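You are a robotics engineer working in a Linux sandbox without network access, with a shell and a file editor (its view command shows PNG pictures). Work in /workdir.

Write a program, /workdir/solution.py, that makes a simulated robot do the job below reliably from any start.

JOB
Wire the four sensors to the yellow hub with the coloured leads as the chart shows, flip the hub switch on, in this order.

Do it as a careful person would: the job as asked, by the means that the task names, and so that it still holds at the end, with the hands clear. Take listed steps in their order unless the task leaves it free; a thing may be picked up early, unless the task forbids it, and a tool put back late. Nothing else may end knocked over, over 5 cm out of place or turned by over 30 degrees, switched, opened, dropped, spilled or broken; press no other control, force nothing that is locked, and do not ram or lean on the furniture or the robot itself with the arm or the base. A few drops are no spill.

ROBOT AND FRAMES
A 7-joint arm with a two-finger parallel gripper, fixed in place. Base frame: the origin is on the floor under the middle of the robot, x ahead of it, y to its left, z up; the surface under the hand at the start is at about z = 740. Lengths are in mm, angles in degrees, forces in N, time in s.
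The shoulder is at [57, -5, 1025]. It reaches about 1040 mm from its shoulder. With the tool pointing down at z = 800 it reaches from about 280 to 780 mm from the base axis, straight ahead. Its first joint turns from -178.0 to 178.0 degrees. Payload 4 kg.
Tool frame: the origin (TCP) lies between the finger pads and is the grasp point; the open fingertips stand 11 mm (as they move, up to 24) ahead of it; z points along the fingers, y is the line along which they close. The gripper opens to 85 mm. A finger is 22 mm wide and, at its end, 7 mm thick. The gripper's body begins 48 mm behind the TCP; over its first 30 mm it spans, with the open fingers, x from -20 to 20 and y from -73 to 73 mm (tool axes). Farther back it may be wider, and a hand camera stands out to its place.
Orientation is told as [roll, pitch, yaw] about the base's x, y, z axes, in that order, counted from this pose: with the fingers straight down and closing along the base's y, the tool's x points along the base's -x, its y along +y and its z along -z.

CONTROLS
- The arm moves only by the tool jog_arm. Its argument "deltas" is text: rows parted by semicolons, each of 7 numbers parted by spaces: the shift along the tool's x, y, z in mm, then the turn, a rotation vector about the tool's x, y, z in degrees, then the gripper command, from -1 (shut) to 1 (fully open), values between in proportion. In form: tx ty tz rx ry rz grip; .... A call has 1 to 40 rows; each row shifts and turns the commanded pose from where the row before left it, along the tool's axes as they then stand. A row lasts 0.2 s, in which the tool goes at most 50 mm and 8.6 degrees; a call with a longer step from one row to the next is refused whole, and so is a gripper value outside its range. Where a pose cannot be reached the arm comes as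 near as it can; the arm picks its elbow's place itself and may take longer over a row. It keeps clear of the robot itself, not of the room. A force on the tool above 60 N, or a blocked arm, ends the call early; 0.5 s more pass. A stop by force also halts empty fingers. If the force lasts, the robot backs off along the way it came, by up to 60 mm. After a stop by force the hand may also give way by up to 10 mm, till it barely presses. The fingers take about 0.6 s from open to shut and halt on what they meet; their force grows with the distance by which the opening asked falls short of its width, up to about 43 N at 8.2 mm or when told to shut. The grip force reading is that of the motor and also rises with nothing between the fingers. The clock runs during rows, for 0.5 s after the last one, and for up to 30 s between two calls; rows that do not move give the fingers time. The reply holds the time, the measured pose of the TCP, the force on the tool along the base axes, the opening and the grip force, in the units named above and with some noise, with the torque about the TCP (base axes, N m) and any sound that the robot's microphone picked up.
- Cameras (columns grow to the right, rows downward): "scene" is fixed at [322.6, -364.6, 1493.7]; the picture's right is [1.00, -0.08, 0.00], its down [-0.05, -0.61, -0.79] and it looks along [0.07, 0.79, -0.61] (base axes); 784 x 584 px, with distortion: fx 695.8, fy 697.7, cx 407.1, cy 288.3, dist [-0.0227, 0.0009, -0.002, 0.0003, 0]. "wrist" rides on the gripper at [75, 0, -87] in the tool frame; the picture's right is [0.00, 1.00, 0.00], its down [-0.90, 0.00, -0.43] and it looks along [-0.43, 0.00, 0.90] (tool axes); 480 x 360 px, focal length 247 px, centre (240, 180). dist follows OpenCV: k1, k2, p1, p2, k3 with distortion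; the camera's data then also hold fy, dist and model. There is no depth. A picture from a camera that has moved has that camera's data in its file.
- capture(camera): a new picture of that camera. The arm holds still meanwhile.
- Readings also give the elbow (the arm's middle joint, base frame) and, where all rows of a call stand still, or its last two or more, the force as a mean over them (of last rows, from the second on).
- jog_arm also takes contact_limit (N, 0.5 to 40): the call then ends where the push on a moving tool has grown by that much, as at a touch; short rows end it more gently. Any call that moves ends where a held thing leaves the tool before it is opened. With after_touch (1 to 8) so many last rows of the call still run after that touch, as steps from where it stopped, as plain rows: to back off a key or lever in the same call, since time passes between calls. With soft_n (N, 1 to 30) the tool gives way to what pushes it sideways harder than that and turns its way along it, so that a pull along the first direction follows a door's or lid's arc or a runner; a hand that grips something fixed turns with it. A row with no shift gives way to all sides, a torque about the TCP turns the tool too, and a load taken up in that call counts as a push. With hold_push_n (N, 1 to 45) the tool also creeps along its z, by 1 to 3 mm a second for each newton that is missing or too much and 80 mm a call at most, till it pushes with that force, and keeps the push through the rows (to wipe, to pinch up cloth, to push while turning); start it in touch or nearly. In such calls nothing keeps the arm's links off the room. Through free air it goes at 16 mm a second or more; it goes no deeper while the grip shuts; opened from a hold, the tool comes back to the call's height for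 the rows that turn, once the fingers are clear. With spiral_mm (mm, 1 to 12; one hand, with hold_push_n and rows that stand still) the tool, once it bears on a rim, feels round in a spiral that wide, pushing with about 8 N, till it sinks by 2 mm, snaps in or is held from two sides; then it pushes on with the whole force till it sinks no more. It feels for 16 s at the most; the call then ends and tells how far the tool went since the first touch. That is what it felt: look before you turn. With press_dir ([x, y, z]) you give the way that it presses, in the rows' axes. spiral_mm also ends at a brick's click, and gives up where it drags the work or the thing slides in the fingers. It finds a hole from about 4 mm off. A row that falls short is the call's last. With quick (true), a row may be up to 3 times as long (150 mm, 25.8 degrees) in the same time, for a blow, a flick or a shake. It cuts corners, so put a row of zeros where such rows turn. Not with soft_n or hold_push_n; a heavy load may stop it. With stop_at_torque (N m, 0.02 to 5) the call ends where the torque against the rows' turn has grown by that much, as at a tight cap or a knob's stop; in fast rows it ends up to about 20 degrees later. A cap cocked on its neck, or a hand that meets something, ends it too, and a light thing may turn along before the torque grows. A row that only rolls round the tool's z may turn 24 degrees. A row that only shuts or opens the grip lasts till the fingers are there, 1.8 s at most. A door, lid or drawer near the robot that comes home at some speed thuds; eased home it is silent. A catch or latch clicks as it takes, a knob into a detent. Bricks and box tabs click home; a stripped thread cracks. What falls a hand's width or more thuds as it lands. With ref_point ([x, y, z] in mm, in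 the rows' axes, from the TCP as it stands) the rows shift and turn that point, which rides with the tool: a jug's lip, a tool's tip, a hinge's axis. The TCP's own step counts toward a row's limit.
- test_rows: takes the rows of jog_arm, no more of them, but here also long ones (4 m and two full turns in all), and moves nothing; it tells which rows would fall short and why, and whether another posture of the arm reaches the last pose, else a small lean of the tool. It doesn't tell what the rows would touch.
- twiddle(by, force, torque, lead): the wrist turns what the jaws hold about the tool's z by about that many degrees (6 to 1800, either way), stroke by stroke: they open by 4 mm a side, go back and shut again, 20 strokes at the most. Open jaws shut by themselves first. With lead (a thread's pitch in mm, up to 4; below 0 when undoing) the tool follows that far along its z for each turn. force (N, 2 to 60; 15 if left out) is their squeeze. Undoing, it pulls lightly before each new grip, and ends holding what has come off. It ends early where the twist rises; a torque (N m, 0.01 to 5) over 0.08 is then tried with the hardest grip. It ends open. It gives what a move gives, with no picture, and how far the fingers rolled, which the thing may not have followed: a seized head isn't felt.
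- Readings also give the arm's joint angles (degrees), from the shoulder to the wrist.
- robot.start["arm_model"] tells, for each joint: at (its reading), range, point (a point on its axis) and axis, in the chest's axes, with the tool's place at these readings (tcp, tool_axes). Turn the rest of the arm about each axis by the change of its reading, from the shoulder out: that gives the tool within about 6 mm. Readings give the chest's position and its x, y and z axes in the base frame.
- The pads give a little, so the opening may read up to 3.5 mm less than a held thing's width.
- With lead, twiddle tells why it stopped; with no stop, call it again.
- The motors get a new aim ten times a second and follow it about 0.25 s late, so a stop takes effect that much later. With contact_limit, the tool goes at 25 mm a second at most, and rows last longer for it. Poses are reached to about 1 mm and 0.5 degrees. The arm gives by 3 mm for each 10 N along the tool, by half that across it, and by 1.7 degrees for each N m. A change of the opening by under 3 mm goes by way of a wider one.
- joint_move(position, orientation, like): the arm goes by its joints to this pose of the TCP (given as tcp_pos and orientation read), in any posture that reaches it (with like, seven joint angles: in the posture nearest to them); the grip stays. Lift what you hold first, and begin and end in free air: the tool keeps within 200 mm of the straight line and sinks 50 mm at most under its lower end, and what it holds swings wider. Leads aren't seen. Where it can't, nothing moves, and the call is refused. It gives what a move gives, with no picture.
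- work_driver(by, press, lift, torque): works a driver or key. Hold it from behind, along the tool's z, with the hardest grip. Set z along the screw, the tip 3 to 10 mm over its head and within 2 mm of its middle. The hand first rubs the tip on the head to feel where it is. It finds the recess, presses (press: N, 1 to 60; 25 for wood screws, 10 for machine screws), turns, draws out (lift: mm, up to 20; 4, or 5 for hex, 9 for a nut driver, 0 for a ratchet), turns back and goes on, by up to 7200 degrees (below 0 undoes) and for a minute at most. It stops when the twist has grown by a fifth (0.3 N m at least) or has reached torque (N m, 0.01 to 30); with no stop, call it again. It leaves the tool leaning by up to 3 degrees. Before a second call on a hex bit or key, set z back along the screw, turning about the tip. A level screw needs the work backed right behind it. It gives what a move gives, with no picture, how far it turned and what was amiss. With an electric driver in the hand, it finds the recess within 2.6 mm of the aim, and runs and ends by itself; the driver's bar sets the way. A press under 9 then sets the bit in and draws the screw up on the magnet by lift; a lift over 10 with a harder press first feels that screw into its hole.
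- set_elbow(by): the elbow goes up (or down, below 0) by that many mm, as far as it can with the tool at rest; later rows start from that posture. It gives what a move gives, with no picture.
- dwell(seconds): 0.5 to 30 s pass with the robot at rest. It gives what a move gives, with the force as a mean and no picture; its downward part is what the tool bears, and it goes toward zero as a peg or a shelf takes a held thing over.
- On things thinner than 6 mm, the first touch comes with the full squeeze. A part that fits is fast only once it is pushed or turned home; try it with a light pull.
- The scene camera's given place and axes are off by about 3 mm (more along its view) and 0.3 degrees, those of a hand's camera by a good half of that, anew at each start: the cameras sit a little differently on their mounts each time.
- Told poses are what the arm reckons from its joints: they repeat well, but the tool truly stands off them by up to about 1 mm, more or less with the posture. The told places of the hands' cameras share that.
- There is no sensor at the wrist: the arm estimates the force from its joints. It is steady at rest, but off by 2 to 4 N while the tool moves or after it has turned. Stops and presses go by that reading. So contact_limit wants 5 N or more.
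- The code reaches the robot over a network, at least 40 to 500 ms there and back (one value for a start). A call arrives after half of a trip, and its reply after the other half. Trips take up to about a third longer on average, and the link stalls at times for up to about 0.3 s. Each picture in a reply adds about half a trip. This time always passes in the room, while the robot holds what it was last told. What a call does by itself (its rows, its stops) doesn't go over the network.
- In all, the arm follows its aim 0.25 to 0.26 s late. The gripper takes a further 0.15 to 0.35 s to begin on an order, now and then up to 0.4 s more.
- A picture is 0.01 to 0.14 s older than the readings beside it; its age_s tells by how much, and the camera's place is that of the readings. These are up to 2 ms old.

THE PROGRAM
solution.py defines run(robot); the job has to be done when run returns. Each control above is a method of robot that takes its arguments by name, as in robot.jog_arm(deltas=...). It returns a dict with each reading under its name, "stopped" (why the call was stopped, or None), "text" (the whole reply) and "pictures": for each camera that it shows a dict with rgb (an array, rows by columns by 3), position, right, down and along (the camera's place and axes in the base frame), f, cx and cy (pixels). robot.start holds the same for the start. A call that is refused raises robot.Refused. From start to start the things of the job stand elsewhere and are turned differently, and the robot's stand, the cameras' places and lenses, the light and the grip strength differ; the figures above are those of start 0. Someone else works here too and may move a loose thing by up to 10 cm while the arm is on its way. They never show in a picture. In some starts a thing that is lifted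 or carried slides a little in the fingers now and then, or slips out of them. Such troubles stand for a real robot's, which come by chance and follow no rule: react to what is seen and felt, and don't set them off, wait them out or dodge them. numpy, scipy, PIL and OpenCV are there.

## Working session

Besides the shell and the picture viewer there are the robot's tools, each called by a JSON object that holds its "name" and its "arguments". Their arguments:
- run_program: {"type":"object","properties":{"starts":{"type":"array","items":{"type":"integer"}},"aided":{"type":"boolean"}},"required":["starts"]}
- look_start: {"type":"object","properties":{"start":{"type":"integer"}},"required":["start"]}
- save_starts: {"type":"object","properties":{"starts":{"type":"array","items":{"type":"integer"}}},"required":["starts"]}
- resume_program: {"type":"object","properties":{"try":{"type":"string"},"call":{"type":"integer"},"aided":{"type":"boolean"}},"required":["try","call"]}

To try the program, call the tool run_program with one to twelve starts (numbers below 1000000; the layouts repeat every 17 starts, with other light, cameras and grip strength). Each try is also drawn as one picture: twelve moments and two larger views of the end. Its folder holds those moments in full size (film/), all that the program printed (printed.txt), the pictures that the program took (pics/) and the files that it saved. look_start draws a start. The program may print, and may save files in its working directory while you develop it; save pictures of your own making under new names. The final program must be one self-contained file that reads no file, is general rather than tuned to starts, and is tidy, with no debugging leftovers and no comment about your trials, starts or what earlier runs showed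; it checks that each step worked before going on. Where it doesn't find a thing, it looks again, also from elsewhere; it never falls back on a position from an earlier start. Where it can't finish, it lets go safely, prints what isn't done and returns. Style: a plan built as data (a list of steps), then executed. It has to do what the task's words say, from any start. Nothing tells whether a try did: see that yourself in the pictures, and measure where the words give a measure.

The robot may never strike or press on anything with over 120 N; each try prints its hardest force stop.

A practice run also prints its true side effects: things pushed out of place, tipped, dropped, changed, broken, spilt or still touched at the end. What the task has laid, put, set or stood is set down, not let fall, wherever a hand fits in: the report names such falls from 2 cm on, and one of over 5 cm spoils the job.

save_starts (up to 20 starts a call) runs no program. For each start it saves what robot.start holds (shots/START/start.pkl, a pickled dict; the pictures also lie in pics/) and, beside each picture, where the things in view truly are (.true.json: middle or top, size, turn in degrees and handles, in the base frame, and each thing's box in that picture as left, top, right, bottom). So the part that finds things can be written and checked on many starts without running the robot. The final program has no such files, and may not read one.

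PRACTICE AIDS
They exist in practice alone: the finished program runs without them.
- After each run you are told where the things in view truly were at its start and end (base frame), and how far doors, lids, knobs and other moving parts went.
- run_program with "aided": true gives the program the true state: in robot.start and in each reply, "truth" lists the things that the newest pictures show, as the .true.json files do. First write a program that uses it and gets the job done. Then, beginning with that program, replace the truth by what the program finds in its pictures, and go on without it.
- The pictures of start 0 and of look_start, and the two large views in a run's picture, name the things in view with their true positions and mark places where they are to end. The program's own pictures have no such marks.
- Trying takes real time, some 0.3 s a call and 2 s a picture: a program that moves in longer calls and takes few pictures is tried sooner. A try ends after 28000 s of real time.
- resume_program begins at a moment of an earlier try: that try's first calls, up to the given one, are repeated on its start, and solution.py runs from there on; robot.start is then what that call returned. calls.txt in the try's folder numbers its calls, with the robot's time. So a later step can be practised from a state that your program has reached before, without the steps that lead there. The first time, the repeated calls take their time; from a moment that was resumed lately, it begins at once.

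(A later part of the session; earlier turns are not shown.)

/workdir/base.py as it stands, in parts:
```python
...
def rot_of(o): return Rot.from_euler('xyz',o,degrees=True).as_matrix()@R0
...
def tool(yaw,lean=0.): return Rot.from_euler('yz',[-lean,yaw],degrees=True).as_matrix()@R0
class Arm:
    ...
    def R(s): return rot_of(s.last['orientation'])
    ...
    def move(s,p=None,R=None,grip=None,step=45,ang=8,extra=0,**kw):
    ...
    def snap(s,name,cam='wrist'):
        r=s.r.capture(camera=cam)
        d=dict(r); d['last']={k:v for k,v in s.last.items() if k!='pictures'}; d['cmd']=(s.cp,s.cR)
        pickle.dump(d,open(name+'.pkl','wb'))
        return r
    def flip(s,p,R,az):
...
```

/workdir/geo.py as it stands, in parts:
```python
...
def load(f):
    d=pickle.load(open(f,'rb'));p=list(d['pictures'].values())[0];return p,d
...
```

View /workdir/v/a.png

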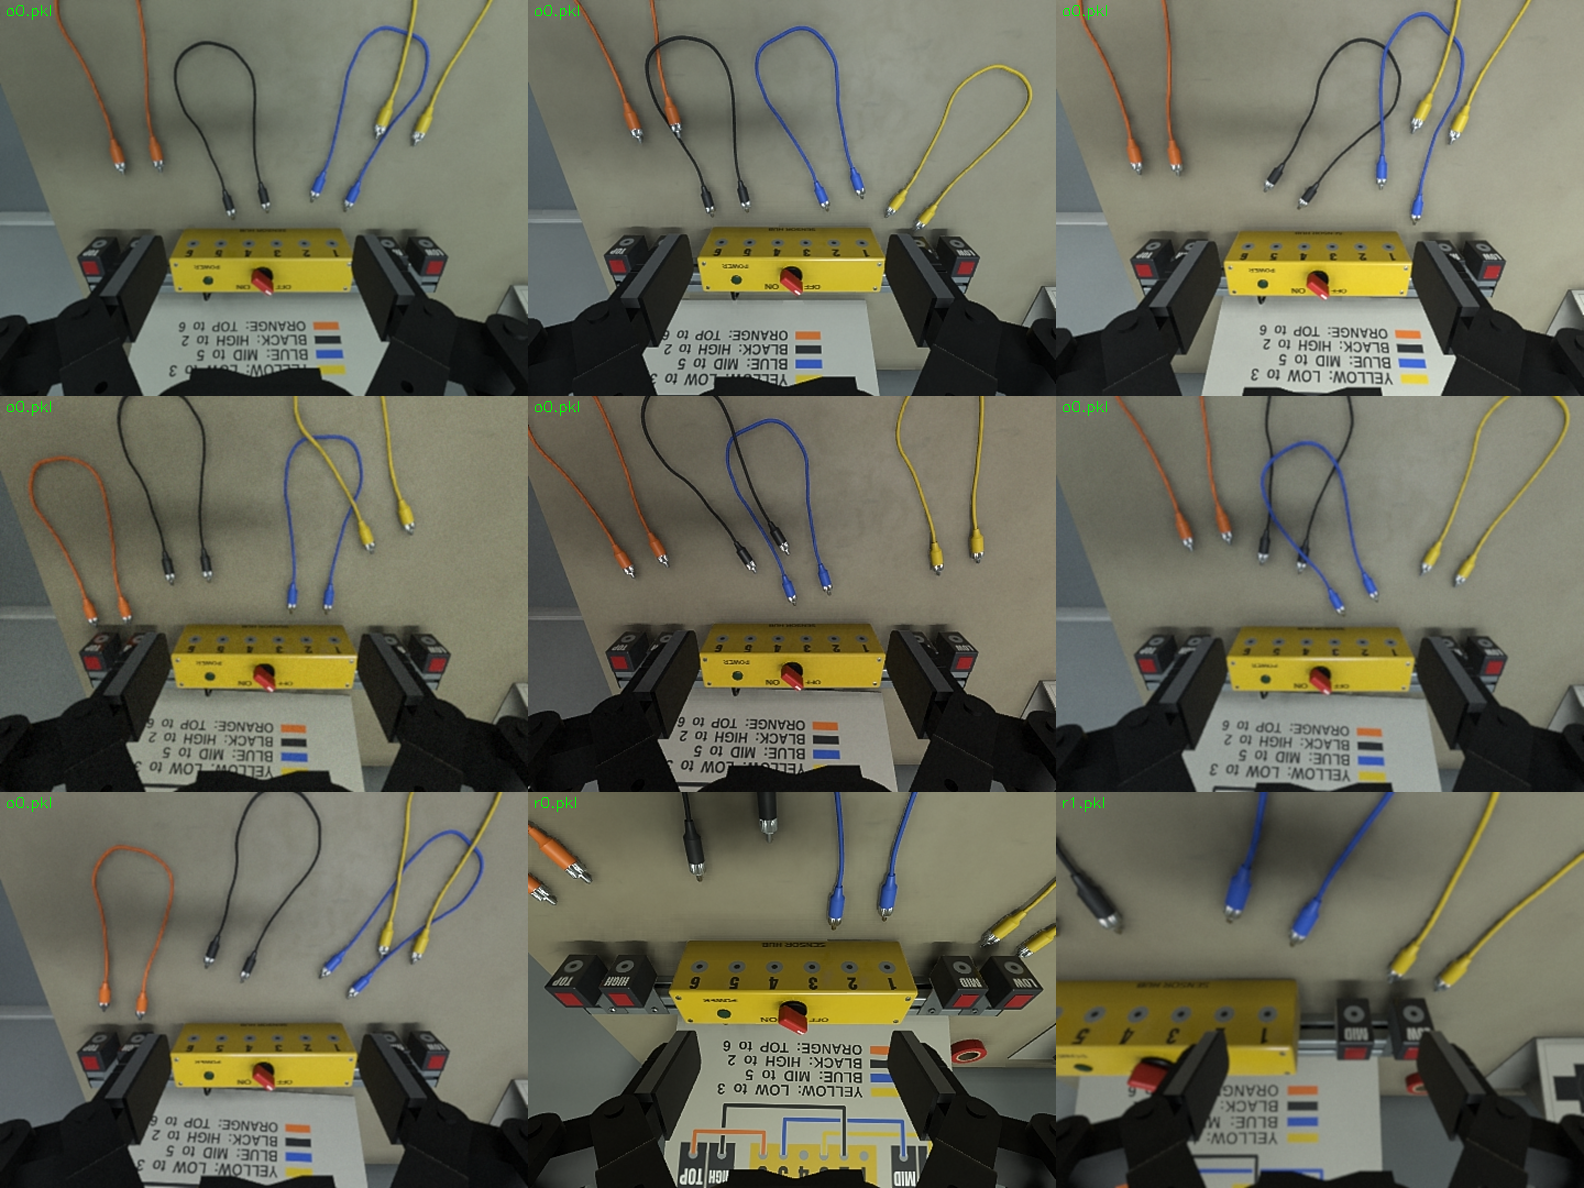

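View /workdir/v/b.png

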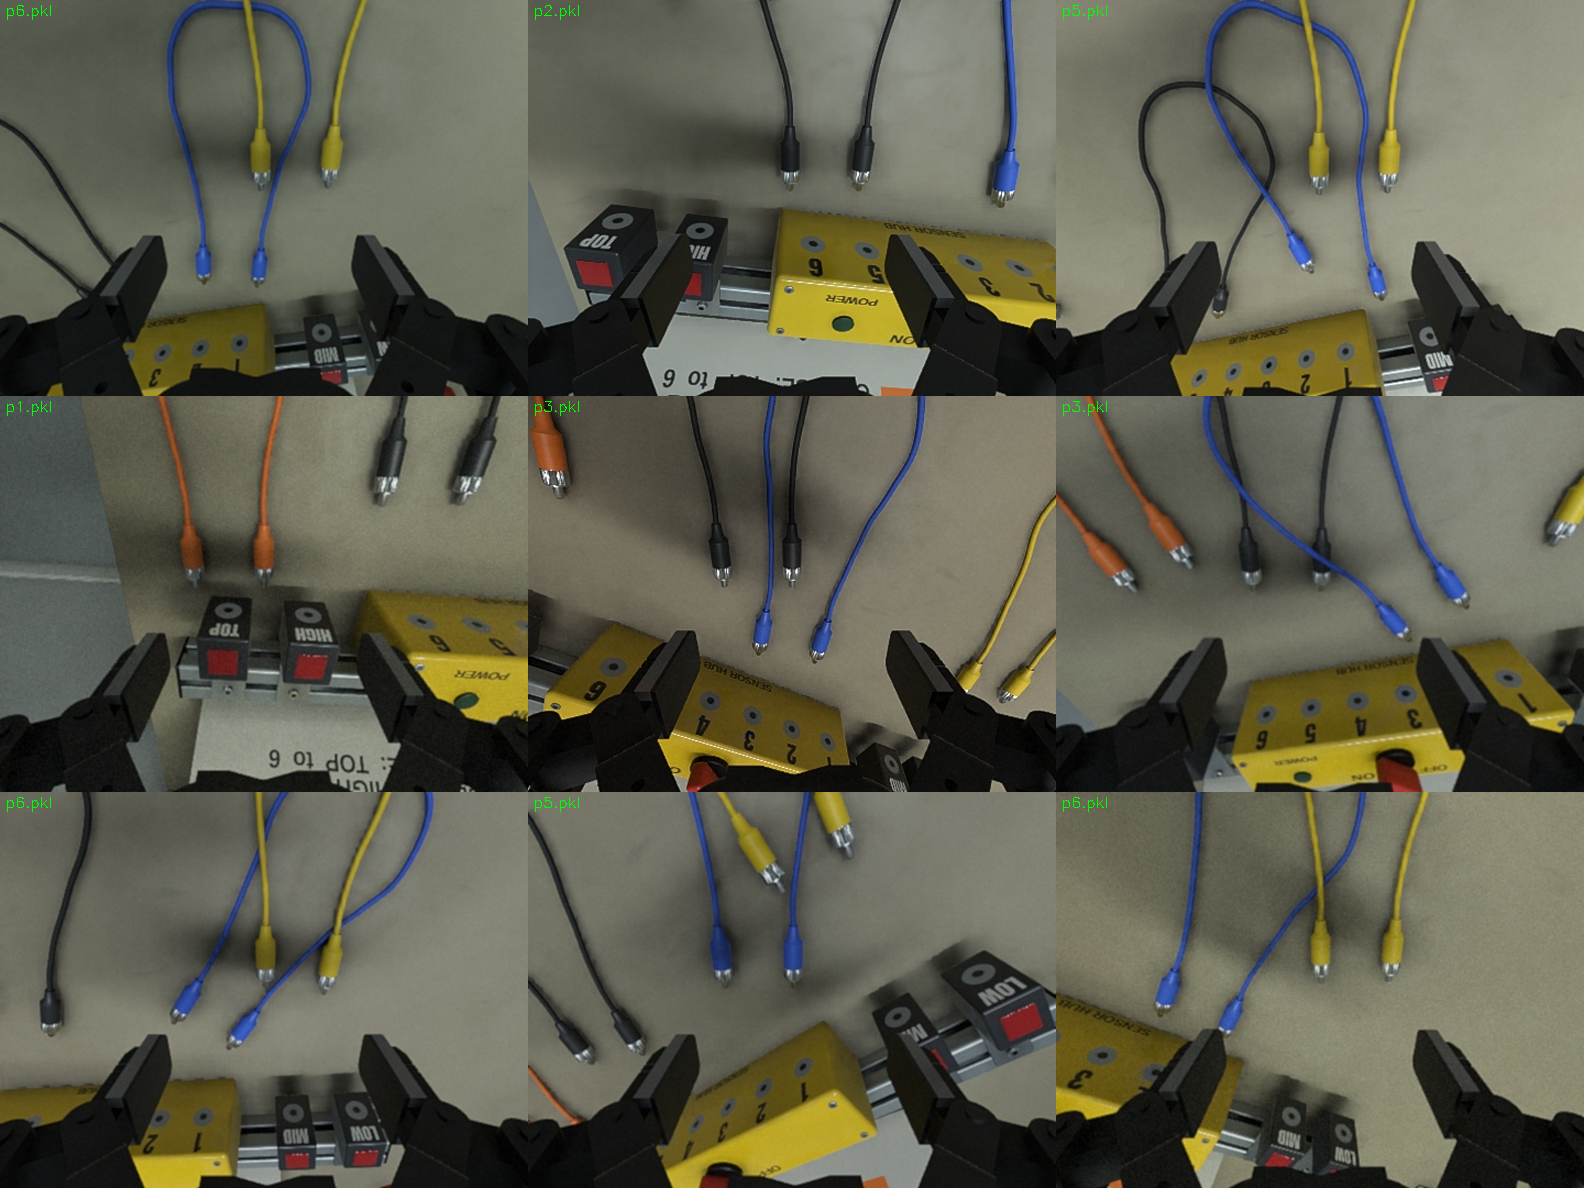

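```bash
cd /workdir; python3 - <<'E'
import pickle,numpy as np
from base import *
for s in range(0,17,2):
    d=pickle.load(open(f'shots/{s}/start.pkl','rb'));p=d['pictures']['wrist'];R=rot_of(d['orientation'])
    print(s,np.round(R.T@(p['position']-d['tcp_pos']),1),np.round(R.T@p['along'],3),np.round(R.T@p['right'],3),p['f'],p['cx'],p.get('dist'),d['pictures']['scene'].get('model'),d['pictures']['scene'].get('dist'))
E
cat base.py > solution.py; cat >> solution.py <<'E'
def run(robot):
    a=Arm(robot)
    T=robot.start['truth']
    sw=np.array([t for t in T if t['name']=='hub switch'][0]['pivot'])
    yaw=45 if sw[1]>200 else 0
    f=np.array([np.cos(np.radians(yaw)),np.sin(np.radians(yaw)),0]);l=np.array([-f[1],f[0],0]);z=np.array([0,0,1.])
    p=sw-180*f+240*z
    sh=a.show;a.show=lambda *x:0
    a.flip(p,tool(yaw),np.degrees(np.arctan2(p[1],p[0]-60)))
    o=sw*[1,1,0]
    def rp(tag):
        c=a.p-o;F=np.array(a.last['contact_force']);print(tag,np.round([c@f,c@l,c[2]],1),'F',np.round([F@f,F@l,F[2]],1),a.last.get('heard'),a.last['stopped'],a.last['t'])
    def tr():
        for t in a.snap('x')['truth']:
            if t['name']=='blue plug':
                c=np.array(t['centre'])-sw;print('   TRUE',round(c@f,1),round(c@l,1),t['centre'][2],t['yaw'],t['tilt'],t['foot_top_z']);break
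    pl=[t for t in T if t['name']=='blue plug'][0]
    c=np.array(pl['centre']);y=pl['yaw']+90
    ax=np.array([np.cos(np.radians(y)),np.sin(np.radians(y)),0]);c=c-5*ax
    a.move(c+50*z,tool(y,0),grip=-0.2)
    a.move(c+18.5*z,tool(y,0),step=10)
    a.move(grip=-1,extra=1); rp('grip')
    a.move(a.cp+38.5*z,step=15)
    g=o+20*l+a.cp[2]*z
    for dl,dz in [(0,0),(1,0),(2,0),(3,0),(-1,0),(-2,0),(-3,0),(0,1),(0,2),(0,3),(0,-1),(0,-2),(0,-3)]:
        h=g+dl*l+dz*z
        a.move(h-63*f,tool(yaw),step=20,extra=1)
        a.move(h-53*f,step=2,extra=2);rp((dl,dz))
        a.move(h-63*f,step=4)
    tr()
    h=g+2.5*l-2*z
    a.move(h-60*f,step=20,extra=1)
    a.last=robot.jog_arm(deltas=';'.join(['0 0 0 0 0 0 -1']*5),hold_push_n=20,spiral_mm=5,press_dir=[-1,0,0]);rp('spiral');print(a.last['text']);tr()
    a.last=robot.jog_arm(deltas='0 0 0 0 0 0 -1;0 0 0 0 0 0 -1');rp('still')
    for i in range(12):
        a.last=robot.jog_arm(deltas='1.5 0 0 0 0 0 -1;0 0 0 0 0 0 -1');rp('pull')
    tr()
E
```

```text
0 [ 75.2   0.7 -87.5] [-0.43  -0.001  0.903] [0.    1.    0.001] 246.7 240.0 None radial [-0.0227  0.0009 -0.002   0.0003  0.    ]
2 [ 75.3  -0.3 -87.5] [-0.431 -0.001  0.902] [-0.     1.     0.001] 246.7 240.0 None radial [-0.0227  0.0009 -0.002   0.0003  0.    ]
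4 [ 74.7   0.1 -87.8] [-0.43   0.001  0.903] [ 0.001  1.    -0.001] 246.7 240.0 None radial [-0.0227  0.0009 -0.002   0.0003  0.    ]
6 [ 75.8   0.2 -87.3] [-0.43  -0.002  0.903] [0.    1.    0.002] 246.7 240.0 None radial [-0.0227  0.0009 -0.002   0.0003  0.    ]
8 [ 74.9   0.4 -87.7] [-0.432 -0.     0.902] [-0.001  1.    -0.   ] 246.7 240.0 None radial [-0.0227  0.0009 -0.002   0.0003  0.    ]
10 [ 75.2  -0.1 -87.2] [-0.43  -0.001  0.903] [-0.001  1.     0.001] 246.7 240.0 None radial [-0.0227  0.0009 -0.002   0.0003  0.    ]
12 [ 74.6   0.1 -87.7] [-0.43  -0.002  0.903] [-0.     1.     0.002] 246.7 240.0 None radial [-0.0227  0.0009 -0.002   0.0003  0.    ]
14 [ 74.8  -0.3 -87.6] [-0.43  -0.     0.903] [0. 1. 0.] 246.7 240.0 None radial [-0.0227  0.0009 -0.002   0.0003  0.    ]
16 [ 75.6  -0.3 -87.6] [-0.431  0.001  0.902] [-0.001  1.    -0.002] 246.7 240.0 None radial [-0.0227  0.0009 -0.002   0.0003  0.    ]
```

{"name": "run_program", "arguments": {"starts": [0], "aided": true}}

```text
start 0: the program ran to its end; ended at 94 s after 62 calls; force stops 0; side effects: blue patch a is still touched; picture: runs/006_start0/film.png
truly, at the start (base frame, mm): yellow lead middle [115.0, 454.0, 743.0]; yellow plug middle [204.0, 549.0, 747.0], turned -55.0 degrees; yellow plug middle [236.0, 505.0, 747.0], turned -55.0 degrees; black lead middle [332.0, 182.0, 743.0]; black plug middle [364.0, 308.0, 747.0], turned -25.0 degrees; black plug middle [413.0, 285.0, 747.0], turned -25.0 degrees; orange lead middle [436.0, 142.0, 743.0]; orange plug middle [494.0, 260.0, 747.0], turned -39.0 degrees; orange plug middle [536.0, 226.0, 747.0], turned -39.0 degrees; blue lead middle [287.0, 331.0, 743.0]; blue plug middle [344.0, 448.0, 747.0], turned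 -38.0 degrees; blue plug middle [386.0, 415.0, 747.0], turned -38.0 degrees; hub switch middle [454.0, 454.0, 831.0], turned to 0.0 degrees (shut 0.0, open 90.0)
truly, at the end (base frame, mm): yellow plug middle [236.0, 505.0, 747.0], turned -55.0 degrees; black lead middle [332.0, 182.0, 743.0]; black plug middle [364.0, 308.0, 747.0], turned -25.0 degrees; black plug middle [413.0, 285.0, 747.0], turned -25.0 degrees; orange lead middle [436.0, 142.0, 743.0]; orange plug middle [494.0, 260.0, 747.0], turned -39.0 degrees; orange plug middle [536.0, 226.0, 747.0], turned -39.0 degrees; blue lead middle [307.0, 332.0, 754.0]; blue plug middle [397.0, 425.0, 788.0], turned -45.0 degrees; blue plug middle [388.0, 415.0, 747.0], turned -33.0 degrees; hub switch middle [454.0, 454.0, 831.0], turned to 0.0 degrees (shut 0.0, open 90.0); wiring chart middle [654.0, 542.0, 873.0], turned -47.0 degrees
truly, parts that move: hub switch turns from 0 (shut) to 90 (open) degrees: 0 at the start, 0 to 0 on the way, 0 at the end
2  19.4 803.4] F [-5.7 -2.   1.4] None None 23.9
(1, 0) [-55.4  19.7 803.6] F [-6.  -3.5  1.5] None None 28.0
(2, 0) [-54.9  19.7 803.4] F [-8.3 -5.8  2.6] None None 32.2
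(3, 0) [-57.2  23.4 803.3] F [-8.7 -2.9  4.3] None None 36.3
(-1, 0) [-54.2  19.6 803.3] F [-6.5 -2.8  2.5] None None 40.4
(-2, 0) [-55.1  19.3 803.5] F [-4.5  0.4  1.4] None None 44.5
(-3, 0) [-55.1  19.2 803.3] F [-6.1 -0.1  1.8] None None 48.7
(0, 1) [-54.5  19.7 803.8] F [-5.2 -3.3 -1. ] None None 52.8
(0, 2) [-54.3  19.7 804.1] F [-6.3 -3.2  0.5] None None 56.8
(0, 3) [-54.8  19.7 804.9] F [-6.9 -3.5 -1.8] None None 60.9
(0, -1) [-54.2  19.9 804.1] F [-8.  -3.9  4.9] None None 65.0
(0, -2) [-56.6  19.9 802.1] F [-10.7  -3.3   5.2] None None 69.0
(0, -3) [-56.9  20.1 801. ] F [-12.2  -3.7   5.5] None None 73.1
   TRUE -56.6 19.8 783.0 -45.0 89 [775.0, 790.0]
spiral [-47.4  19.9 805.2] F [-0.9 -1.8  0.8] snap stopped in row 5: it sank and bears again, or is held from two sides; the commanded pose is now the measured one 81.0
t: 81.0
tcp_pos: [406.4, 434.6, 805.2]
orientation: [-0.4, 3.6, 44.9]
contact_force: [0.6, -1.9, 0.8]
mean force: [-4.92, -7.99, 1.81]
moment: [-0.07, 0.13, -0.17]
width: 13.6
gripper_force: 43.1
joint angles: [28.6, 59.4, -48.3, 75.2, -136.8, -68.0, -35.7]
elbow: [380.1, 164.9, 1243.1]
joints allow a turn about the tool's z of: [160.0, -220.0]
the tool went since the first touch: [8.6, 5.1, 4.1]
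chest position: [0.1, 0.1, 1024.7]
chest axes: [[1.0, 0.0, 0.0], [0.0, 1.0, 0.0], [0.0, 0.0, 1.0]]
heard: snap
stopped in row 5: it sank and bears again, or is held from two sides; the commanded pose is now the measured one
   TRUE -43.8 19.8 787.0 -45.0 86 [778.0, 796.0]
still [-47.4  19.9 805.2] F [-1.  -1.8  0.3] None None 82.0
pull [-47.4  19.9 805.1] F [ 3.1 -1.7 -0.7] None None 83.0
pull [-47.4  19.9 805.1] F [ 4.7 -0.7 -1.3] None None 83.9
pull [-47.6  19.9 805.1] F [ 7.7 -0.4 -1.9] None None 84.9
pull [-47.7  19.9 805. ] F [10.5 -0.6 -2.8] None None 85.8
pull [-49.4  19.8 804.9] F [11.5 -0.4 -2.8] None None 86.8
pull [-56.   19.9 805.6] F [ 2.3 -2.3  0. ] pop None 87.7
pull [-57.5  20.  805.8] F [ 1.6 -2.5 -0.8] None None 88.7
pull [-58.9  20.  806. ] F [ 1.  -2.8 -0.5] None None 89.7
pull [-60.4  20.1 805.7] F [ 0.9 -1.5 -0.8] None None 90.6
pull [-61.7  20.2 805.8] F [ 1.1 -2.2  0.4] None None 91.6
pull [-63.5  20.1 806.4] F [ 1.  -2.8  0.6] None None 92.5
pull [-64.9  19.5 806.3] F [ 1.4 -2.4  0.7] None None 93.5
   TRUE -60.8 19.8 788.0 -45.0 85 [779.0, 796.0]
```

{"name": "save_starts", "arguments": {"starts": [17,18,19,20,21,22,23,24,25,26,27,28,29,30,31,32,33,34,35,36]}}

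```text
shots/17: start.pkl, pics/000_scene.true.json, pics/000_wrist.true.json
shots/18: start.pkl, pics/000_scene.true.json, pics/000_wrist.true.json
shots/19: start.pkl, pics/000_scene.true.json, pics/000_wrist.true.json
shots/20: start.pkl, pics/000_scene.true.json, pics/000_wrist.true.json
shots/21: start.pkl, pics/000_scene.true.json, pics/000_wrist.true.json
shots/22: start.pkl, pics/000_scene.true.json, pics/000_wrist.true.json
shots/23: start.pkl, pics/000_scene.true.json, pics/000_wrist.true.json
shots/24: start.pkl, pics/000_scene.true.json, pics/000_wrist.true.json
shots/25: start.pkl, pics/000_scene.true.json, pics/000_wrist.true.json
shots/26: start.pkl, pics/000_scene.true.json, pics/000_wrist.true.json
shots/27: start.pkl, pics/000_scene.true.json, pics/000_wrist.true.json
shots/28: start.pkl, pics/000_scene.true.json, pics/000_wrist.true.json
shots/29: start.pkl, pics/000_scene.true.json, pics/000_wrist.true.json
shots/30: start.pkl, pics/000_scene.true.json, pics/000_wrist.true.json
shots/31: start.pkl, pics/000_scene.true.json, pics/000_wrist.true.json
shots/32: start.pkl, pics/000_scene.true.json, pics/000_wrist.true.json
shots/33: start.pkl, pics/000_scene.true.json, pics/000_wrist.true.json
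shots/34: start.pkl, pics/000_scene.true.json, pics/000_wrist.true.json
shots/35: start.pkl, pics/000_scene.true.json, pics/000_wrist.true.json
shots/36: start.pkl, pics/000_scene.true.json, pics/000_wrist.true.json
```

```bash
cd /workdir; mkdir -p src; cat > src/a_head.py <<'E'
"""Wire four sensors to the yellow hub as the chart shows, then switch the hub on.

Lengths are in mm, angles in degrees. Most of the work is done in the rig's frame: its origin
is on the table under the hub switch, x points into the sockets, y to the left and z up.
"""
from dataclasses import dataclass, field

import cv2
import numpy as np
from scipy import ndimage
from scipy.optimize import least_squares, minimize
from scipy.spatial import cKDTree
from scipy.spatial.transform import Rotation

X, Y, Z = np.eye(3)

# The rig. Boxes are given by two opposite corners.
TABLE_Z = 740.0
FACE_X, SOCKET_Z = -27.0, 46.0
SENSORS = {"LOW": 235.0, "MID": 180.0, "HIGH": -180.0, "TOP": -235.0}
PORTS = {str(n): 140.0 - 40.0 * n for n in range(1, 7)}
SOCKETS = {**SENSORS, **PORTS}
RING_RADIUS, HOLE_RADIUS = 9.0, 3.3
HUB_TOP, KNOB_TOP = 80.0, 102.0
KNOB_OFF, KNOB_ON = 45.0, -45.0
RIG_BOXES = [((FACE_X, -124, 0), (31, 124, HUB_TOP)), ((-20, -20, HUB_TOP), (20, 20, KNOB_TOP)),
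             ((18, -290, 0), (70, 290, 60))]
RIG_BOXES += [((FACE_X, y - 15, 27), (20, y + 15, 76)) for y in SENSORS.values()]

# The leads. Places along a plug count from its middle toward its pin.
COLOURS = ("yellow", "blue", "black", "orange")
PLUG_RADIUS, PLUG_HALF, PIN_LENGTH = 7.0, 26.0, 10.0
CABLE_RADIUS, CABLE_LENGTH = 2.0, 450.0
SEATED_X = FACE_X + PIN_LENGTH - PLUG_HALF

# The hand.
FULL_OPENING = 85.0
CAMERA_ON_TOOL = np.array([75.0, 0.0, -87.0])
TOOL_DOWN = np.diag([-1.0, 1.0, -1.0])


class Trouble(Exception):
    """A step did not work."""


# ---------------------------------------------------------------- geometry

def vec(*values):
    return np.array(values, float)


def wrap(angle):
    return (angle + 180.0) % 360.0 - 180.0


def heading(yaw, pitch=0.0):
    """Axes whose x points toward `yaw`, raised by `pitch`."""
    cy, sy, cp, sp = (f(np.radians(a)) for a in (yaw, pitch) for f in (np.cos, np.sin))
    return np.array([[cy * cp, -sy, -cy * sp], [sy * cp, cy, -sy * sp], [sp, 0.0, cp]])


def tool_axes(yaw=0.0, lean=0.0):
    """Fingers down and the camera looking toward `yaw`; `lean` tips the wrist back."""
    return heading(yaw, lean) @ TOOL_DOWN


def grid(xs, ys, zs):
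    return np.stack(np.meshgrid(xs, ys, zs, indexing="ij"), -1).reshape(-1, 3).astype(float)


def corners(box):
    return grid(*zip(*box))


@dataclass
class Pose:
    at: np.ndarray
    axes: np.ndarray

    def outward(self, points):
        return np.asarray(points) @ self.axes.T + self.at

    def inward(self, points):
        return (np.asarray(points) - self.at) @ self.axes

    def inverse(self):
        return Pose(-self.at @ self.axes, self.axes.T)

    def shifted(self, by):
        return Pose(self.at + by, self.axes)

    def __matmul__(self, other):
        return Pose(self.outward(other.at), self.axes @ other.axes)


BASE = Pose(np.zeros(3), np.eye(3))


def hand_at(x, y, z, yaw=0.0, lean=0.0):
    return Pose(vec(x, y, z), tool_axes(yaw, lean))


def socket_place(name):
    return vec(FACE_X, SOCKETS[name], SOCKET_Z)


class View:
    """A picture with its camera, placed in a given frame and corrected for its mount."""

    def __init__(self, picture, frame=BASE, mount=BASE):
        told = Pose(np.array(picture["position"], float),
                    np.column_stack([picture[key] for key in ("right", "down", "along")]))
        self.camera = frame.inverse() @ told @ mount
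        self.rgb = picture["rgb"]
        self.focal = vec(picture["f"], picture.get("fy", picture["f"]))
        self.centre = vec(picture["cx"], picture["cy"]) - 0.5
        self.radial = np.asarray(picture.get("dist", (0.0, 0.0)))[:2]

    def project(self, points):
        local = self.camera.inward(points)
        flat = local[..., :2] / np.maximum(local[..., 2:], 1.0)
        if self.radial.any():
            flat = flat * self._swell(flat)
        return flat * self.focal + self.centre

    def _swell(self, flat):
        r2 = np.minimum((flat ** 2).sum(-1, keepdims=True), 2.0)
        return 1.0 + self.radial[0] * r2 + self.radial[1] * r2 ** 2

    def rays(self, pixels):
        flat = (np.asarray(pixels, float) - self.centre) / self.focal
        flat = flat / self._swell(flat)
        return np.concatenate([flat, np.ones_like(flat[..., :1])], -1) @ self.camera.axes.T

    def at_height(self, pixels, z):
        rays = self.rays(pixels)
        return self.camera.at + rays * ((z - self.camera.at[2]) / rays[..., 2])[..., None]

    def sample(self, image, points):
        """The values of `image` where a list or table of points appears; zero outside it."""
        pixels = self.project(points).astype(np.float32)
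        table = pixels if pixels.ndim == 3 else pixels[None]
        values = cv2.remap(image, table, None, cv2.INTER_LINEAR)
        return values if pixels.ndim == 3 else values[0]


def ramp(values, low, high):
    return np.clip((values - low) / (high - low), 0.0, 1.0).astype(np.float32)


def polish(score, start, steps):
    """Climbs `score` from `start`; gives the best arguments and their score."""
    simplex = np.vstack([start, start + np.diag(steps)])
    best = minimize(lambda v: -score(v), start, method="Nelder-Mead",
                    options={"initial_simplex": simplex, "xatol": 0.05, "fatol": 1e-4, "maxfev": 300})
    return best.x, -best.fun


E
cat > src/b_rig.py <<'E'
# ---------------------------------------------------------------- seeing the rig

def yellow_and_red(rgb):
    r, g, b = cv2.split(cv2.GaussianBlur(rgb.astype(np.float32), (0, 0), 0.8))
    warmth = (r - b) / (r + 12.0)
    hue = (g - b) / np.maximum(r - b, 1.0)
    return ramp(warmth, 0.35, 0.55) * ramp(hue, 0.5, 0.65), ramp(warmth, 0.25, 0.45) * ramp(hue, 0.22, 0.12)


def find_rig(view):
    """The rig's rough frame, from the hub's yellow lid and the red knob and sensor windows."""
    yellow, red = yellow_and_red(view.rgb)
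    red_marks = np.array([(0, 0, KNOB_TOP - 6)] + [(-6, y, 76) for y in SENSORS.values()], float)
    lid = grid((-20, 0, 22), (-116, -100, -60, -40, 40, 60, 80, 100, 116), [HUB_TOP])
    around = np.vstack([grid((-20, 0, 20), (-175, 175), [HUB_TOP]),
                        grid([42], np.linspace(-110, 110, 8), [HUB_TOP]),
                        grid([FACE_X - 12], np.linspace(-110, 110, 8), [0])])
    front = grid([FACE_X], np.linspace(-115, 115, 8), [14])
    hub = np.vstack([lid, front])
    soft_red = cv2.GaussianBlur(cv2.dilate(red, np.ones((3, 3))), (0, 0), 2.0)
    soft_yellow = cv2.GaussianBlur(yellow, (0, 0), 1.5)

    def frame_of(guess):
        return Pose(vec(guess[0], guess[1], TABLE_Z), heading(guess[2]))

    def score(guess):
        frame = frame_of(guess)
        return (view.sample(soft_yellow, frame.outward(hub)).mean()
                - view.sample(soft_yellow, frame.outward(around)).mean()
                + view.sample(soft_red, frame.outward(red_marks)).mean())

    _, _, stats, middles = cv2.connectedComponentsWithStats((red > 0.4).astype(np.uint8))
    guesses = []
    for blob in 1 + np.argsort(-stats[1:, cv2.CC_STAT_AREA])[:25]:
        for mark in red_marks:
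            place = view.at_height(middles[blob], TABLE_Z + mark[2])
            if np.hypot(*place[:2]) < 1100:
                outward = np.degrees(np.arctan2(place[1], place[0]))
                guesses += [vec(*(place - heading(yaw) @ mark)[:2], yaw) for yaw in outward + np.arange(-84, 85, 3)]
    if not guesses:
        return None
    best, quality = polish(score, max(guesses, key=score), (4, 4, 2))
    return frame_of(best) if quality > 1.15 else None


def find_ring(view, place, reach):
    """The pixel of the socket ring within `reach` of `place` on the rig's face, or None."""
    if np.dot(place - view.camera.at, X) < 0.3 * np.linalg.norm(place - view.camera.at):
        return None
    step, half = 0.4, 30
    offsets = step * np.arange(-half - int(reach / step), half + int(reach / step) + 1)
    patch = place + offsets[None, :, None] * Y + offsets[:, None, None] * Z
    radius = step * np.hypot(*np.mgrid[-half:half + 1, -half:half + 1])
    ring = cv2.GaussianBlur(((radius > HOLE_RADIUS) & (radius < RING_RADIUS)).astype(np.float32), (0, 0), 2.0)
    match = cv2.matchTemplate(view.sample(view.rgb[..., 2].astype(np.float32), patch), ring, cv2.TM_CCOEFF_NORMED)
    row, column = np.unravel_index(match.argmax(), match.shape)
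    if match.max() < 0.75 or not (0 < row < len(match) - 1 and 0 < column < len(match) - 1):
        return None
    up, left = (offsets[half + i] + step * 0.5 * (a - c) / min(a - 2 * b + c, -1e-6) for i, (a, b, c) in
                ((row, match[row - 1:row + 2, column]), (column, match[row, column - 1:column + 2])))
    return view.project(place + left * Y + up * Z)


def calibrate(pictures, frame):
    """Fits the rig's frame and the hand camera's mount to the socket rings in several pictures."""
    rough = frame

    def unpack(values):
        return (rough @ Pose(values[:3], heading(values[3])),
                Pose(values[4:7], Rotation.from_rotvec(values[7:], degrees=True).as_matrix()))

    def misses(values, sightings):
        return np.concatenate([View(picture, *unpack(values)).project(place) - pixel
                               for picture, place, pixel in sightings])

    spread = vec(30, 30, 5, 5, 2, 2, 3, 0.2, 0.2, 0.2)
    values = np.zeros(10)
    for reach in (17, 8, 3):
        sightings = [(picture, place, find_ring(View(picture, *unpack(values)), place, reach))
                     for picture in pictures for place in map(socket_place, SOCKETS)]
        sightings = [sighting for sighting in sightings if sighting[2] is not None]
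        if len(sightings) < 2 * len(pictures):
            raise Trouble("too few sockets are seen")
        values = least_squares(lambda v: np.concatenate([misses(v, sightings) / 0.5, v / spread]),
                               values, loss="soft_l1").x
    if np.median(np.abs(misses(values, sightings))) > 0.8:
        raise Trouble("the sockets seen do not fit the rig")
    return unpack(values)


E
cat src/a_head.py src/b_rig.py > lib.py; cat > t2.py <<'E'
import lib,pickle,json,numpy as np,time,glob
from lib import *
op=lib.polish
def pol(*a):
    r=op(*a);pol.q=r[1];return r
lib.polish=pol
for s in sorted(int(x.split('/')[1]) for x in glob.glob('shots/*')):
    d=pickle.load(open(f'shots/{s}/start.pkl','rb'))
    t=json.load(open(f'shots/{s}/pics/000_scene.true.json'))['things']
    sw=np.array([x for x in t if x['name']=='hub switch'][0]['pivot'])
    out=[]
    for c in ('scene','wrist'):
        t0=time.time();pol.q=0;f=find_rig(View(d['pictures'][c]))
        out.append((round(float(pol.q),2),None if f is None else (np.round(f.at[:2]-sw[:2]).tolist(),round(float(np.degrees(np.arctan2(f.axes[1,0],f.axes[0,0]))),1))))
    print(s,out)
E
time python3 t2.py
```

```text
0 [(1.96, ([0.0, 4.0], 45.1)), (1.13, None)]
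1 [(1.89, ([-1.0, -2.0], 44.9)), (0.84, None)]
2 [(1.96, ([8.0, 2.0], 45.3)), (1.68, ([-5.0, 1.0], 44.7))]
3 [(1.9, ([-13.0, 2.0], 44.7)), (1.25, ([5.0, -2.0], 44.0))]
4 [(1.94, ([-0.0, -11.0], 45.3)), (1.71, ([1.0, 3.0], 44.4))]
5 [(1.96, ([-7.0, 0.0], -0.5)), (1.52, ([0.0, 1.0], 0.7))]
6 [(1.94, ([-3.0, -4.0], 45.2)), (1.76, ([-2.0, -2.0], 45.5))]
7 [(1.85, ([8.0, -9.0], 45.3)), (1.49, ([3.0, 1.0], 46.0))]
8 [(1.92, ([-1.0, 2.0], 44.7)), (0.67, None)]
9 [(1.91, ([2.0, 5.0], 45.0)), (1.7, ([-2.0, -0.0], 44.7))]
10 [(1.97, ([1.0, -1.0], 0.1)), (1.86, ([2.0, 0.0], 0.1))]
11 [(1.96, ([3.0, -5.0], 44.9)), (0.89, None)]
12 [(1.87, ([10.0, 21.0], 45.1)), (1.71, ([6.0, -1.0], 45.1))]
13 [(1.93, ([6.0, -4.0], 45.3)), (1.73, ([-5.0, -2.0], 45.1))]
14 [(1.97, ([5.0, -5.0], 45.0)), (1.88, ([3.0, 1.0], 45.0))]
15 [(1.91, ([2.0, -4.0], 45.2)), (1.85, ([5.0, 0.0], 45.1))]
16 [(1.93, ([1.0, 3.0], 45.3)), (1.34, ([3.0, -0.0], 45.7))]
17 [(1.95, ([-2.0, -1.0], 45.5)), (1.42, ([-1.0, -0.0], 46.1))]
18 [(1.89, ([-4.0, 6.0], 44.9)), (1.84, ([-1.0, 2.0], 45.2))]
19 [(1.96, ([0.0, 2.0], 44.6)), (1.66, ([4.0, 2.0], 44.7))]
20 [(1.96, ([4.0, -1.0], 45.0)), (1.73, ([-2.0, -2.0], 44.9))]
21 [(1.93, ([3.0, -3.0], 44.9)), (0.97, None)]
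22 [(1.9, ([-0.0, -15.0], -0.2)), (1.84, ([2.0, -2.0], 0.1))]
23 [(1.91, ([1.0, -0.0], 44.6)), (0.67, None)]
24 [(1.97, ([0.0, -2.0], 45.1)), (1.69, ([-4.0, -0.0], 44.9))]
25 [(1.93, ([1.0, -6.0], 45.2)), (1.35, ([5.0, -5.0], 46.1))]
26 [(1.95, ([-0.0, -0.0], 44.5)), (1.26, ([-1.0, 2.0], 43.6))]
27 [(1.93, ([9.0, 3.0], -0.3)), (1.78, ([0.0, 1.0], 0.2))]
28 [(1.9, ([-5.0, 6.0], 45.0)), (0.7, None)]
29 [(1.9, ([-0.0, -10.0], 45.3)), (1.63, ([-0.0, -2.0], 45.3))]
30 [(1.96, ([-0.0, 5.0], 45.4)), (1.85, ([-4.0, 3.0], 44.7))]
31 [(1.94, ([5.0, 4.0], 44.8)), (1.5, ([-0.0, -0.0], 44.0))]
32 [(1.95, ([-6.0, -2.0], 44.9)), (0.67, None)]
33 [(1.97, ([3.0, -10.0], 44.8)), (1.67, ([5.0, 1.0], 45.0))]
34 [(1.89, ([1.0, 7.0], 44.7)), (1.74, ([1.0, 3.0], 44.3))]
35 [(1.91, ([5.0, 3.0], 44.9)), (1.51, ([0.0, -1.0], 44.7))]
36 [(1.94, ([-9.0, -2.0], 44.9)), (0.67, None)]
real	0m12.949s
user	0m12.416s
sys	0m0.338s
```

```bash
cd /workdir; cat > src/e_arm.py <<'E'
# ---------------------------------------------------------------- the arm

class Arm:
    """Moves the hand through poses given in `frame`, and keeps track of the commanded pose."""

    def __init__(self, robot):
        self.robot = robot
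        self.reply = robot.start
        self.frame = self.mount = BASE
        self.aim = self._measured()
        self.opening = min(robot.start["width"], FULL_OPENING)
        self.sounds = ""

    def _measured(self):
        turn = Rotation.from_euler("xyz", self.reply["orientation"], degrees=True)
        return Pose(vec(*self.reply["tcp_pos"]), turn.as_matrix() @ TOOL_DOWN)

    @property
    def pose(self):
        return self.frame.inverse() @ self._measured()

    @property
    def target(self):
        return self.frame.inverse() @ self.aim

    @property
    def force(self):
        return vec(*self.reply["contact_force"]) @ self.frame.axes

    @property
    def width(self):
        return self.reply["width"]

    def picture(self, camera="wrist"):
        return self.robot.capture(camera=camera)["pictures"][camera]

    def view(self):
        return View(self.picture(), self.frame, self.mount)

    def jog(self, rows, **options):
        """Runs rows of shifts and turns; False if they were cut short."""
        grip = 2.0 * self.opening / FULL_OPENING - 1.0
        for first in range(0, len(rows), 40):
            text = ";".join(" ".join(f"{v:.4f}" for v in (*row, grip)) for row in rows[first:first + 40])
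            self.reply = self.robot.jog_arm(deltas=text, **options)
            self.sounds += f" {self.reply.get('heard') or ''}"
            if self.reply["stopped"]:
                self.aim = self._measured()
                return False
        return True

    def push(self, *poses, speed=200.0, **options):
        """Leads the commanded pose along straight lines, whether or not the hand can follow."""
        rows = []
        for pose in poses:
            step = self.target.inverse() @ pose
            turn = Rotation.from_matrix(step.axes).as_rotvec(degrees=True)
            count = int(max(np.linalg.norm(step.at) / (0.2 * speed), np.linalg.norm(turn) / 8.0)) + 1
            rows += [(*Rotation.from_rotvec(-turn * i / count, degrees=True).apply(step.at / count), *turn / count)
                     for i in range(count)]
            self.aim = self.frame @ pose
        return self.jog(rows + [np.zeros(6)], **options)

    def move(self, *poses, **options):
        """Goes through free air; True if the hand arrived."""
        self.push(*poses, **options)
        if not self._near(self.target, 1.2, 0.6):
            self.jog([np.zeros(6)])
            self.aim = self._measured()
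        return self._near(poses[-1], 3.0, 2.0)

    def _near(self, pose, distance, angle):
        miss = pose.inverse() @ self.pose
        return np.linalg.norm(miss.at) < distance and np.degrees(Rotation.from_matrix(miss.axes).magnitude()) < angle

    def reach(self, *poses, **options):
        if not (self.move(*poses, **options) or self._near(poses[-1], 10.0, 5.0) and self.move(poses[-1], **options)):
            raise Trouble("the hand did not get where it was sent")

    def grip(self, opening):
        self.opening = opening
        self.jog([np.zeros(6)] * 2)

    def take_posture(self, pose):
        """Goes to `pose` with the elbow out and the wrist flipped, which leaves the last joint mid-range."""
        goal = self.frame @ pose
        bearing = np.degrees(np.arctan2(goal.at[1], goal.at[0]))
        angles = Rotation.from_matrix(goal.axes @ TOOL_DOWN).as_euler("xyz", degrees=True)
        try:
            self.reply = self.robot.joint_move(position=goal.at.tolist(), orientation=angles.tolist(),
                                               like=[float(bearing) - 30, 30, -60, 90, -150, -85, -35])
        except self.robot.Refused:
            return False
        self.aim = self._measured()
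        return self._near(pose, 5.0, 3.0)


E
cat src/a_head.py src/b_rig.py src/e_arm.py > solution.py; cat >> solution.py <<'E'
import pickle
def run(robot):
    a=Arm(robot)
    a.frame=find_rig(View(robot.start['pictures']['scene']))
    P=[];Q=[]
    print(a.take_posture(hand_at(-180,0,300)),end=' ')
    P.append(a.picture())
    a.frame=find_rig(View(P[0]))
    for h in [(-130,0,200,0,25),(-90,-150,110,0,25),(-80,-207,80,0,0),(-90,-60,110,-35,10),(-80,0,80,0,0),(-90,60,110,35,10),(-80,207,80,0,0),(-90,150,110,0,25),(-130,0,200,0,25),(0,0,360,0,30),(0,-80,360,0,30),(-40,80,360,0,30),(-190,120,270,0,0),(-150,0,290,0,0),(-190,-120,270,0,0)]:
        ok=a.move(hand_at(*h))
        if not ok: print('fail',h,a.reply['stopped'])
        r=robot.capture(camera='wrist');P.append(r['pictures']['wrist']);Q.append(a.reply['joint angles'])
    pickle.dump((P,Q,a.frame.at,a.frame.axes,r['truth']),open('survey.pkl','wb'))
    print(np.round(np.min(Q,0)[3:]),np.round(np.max(Q,0)[3:]))
E
```

```text
(no output)
```

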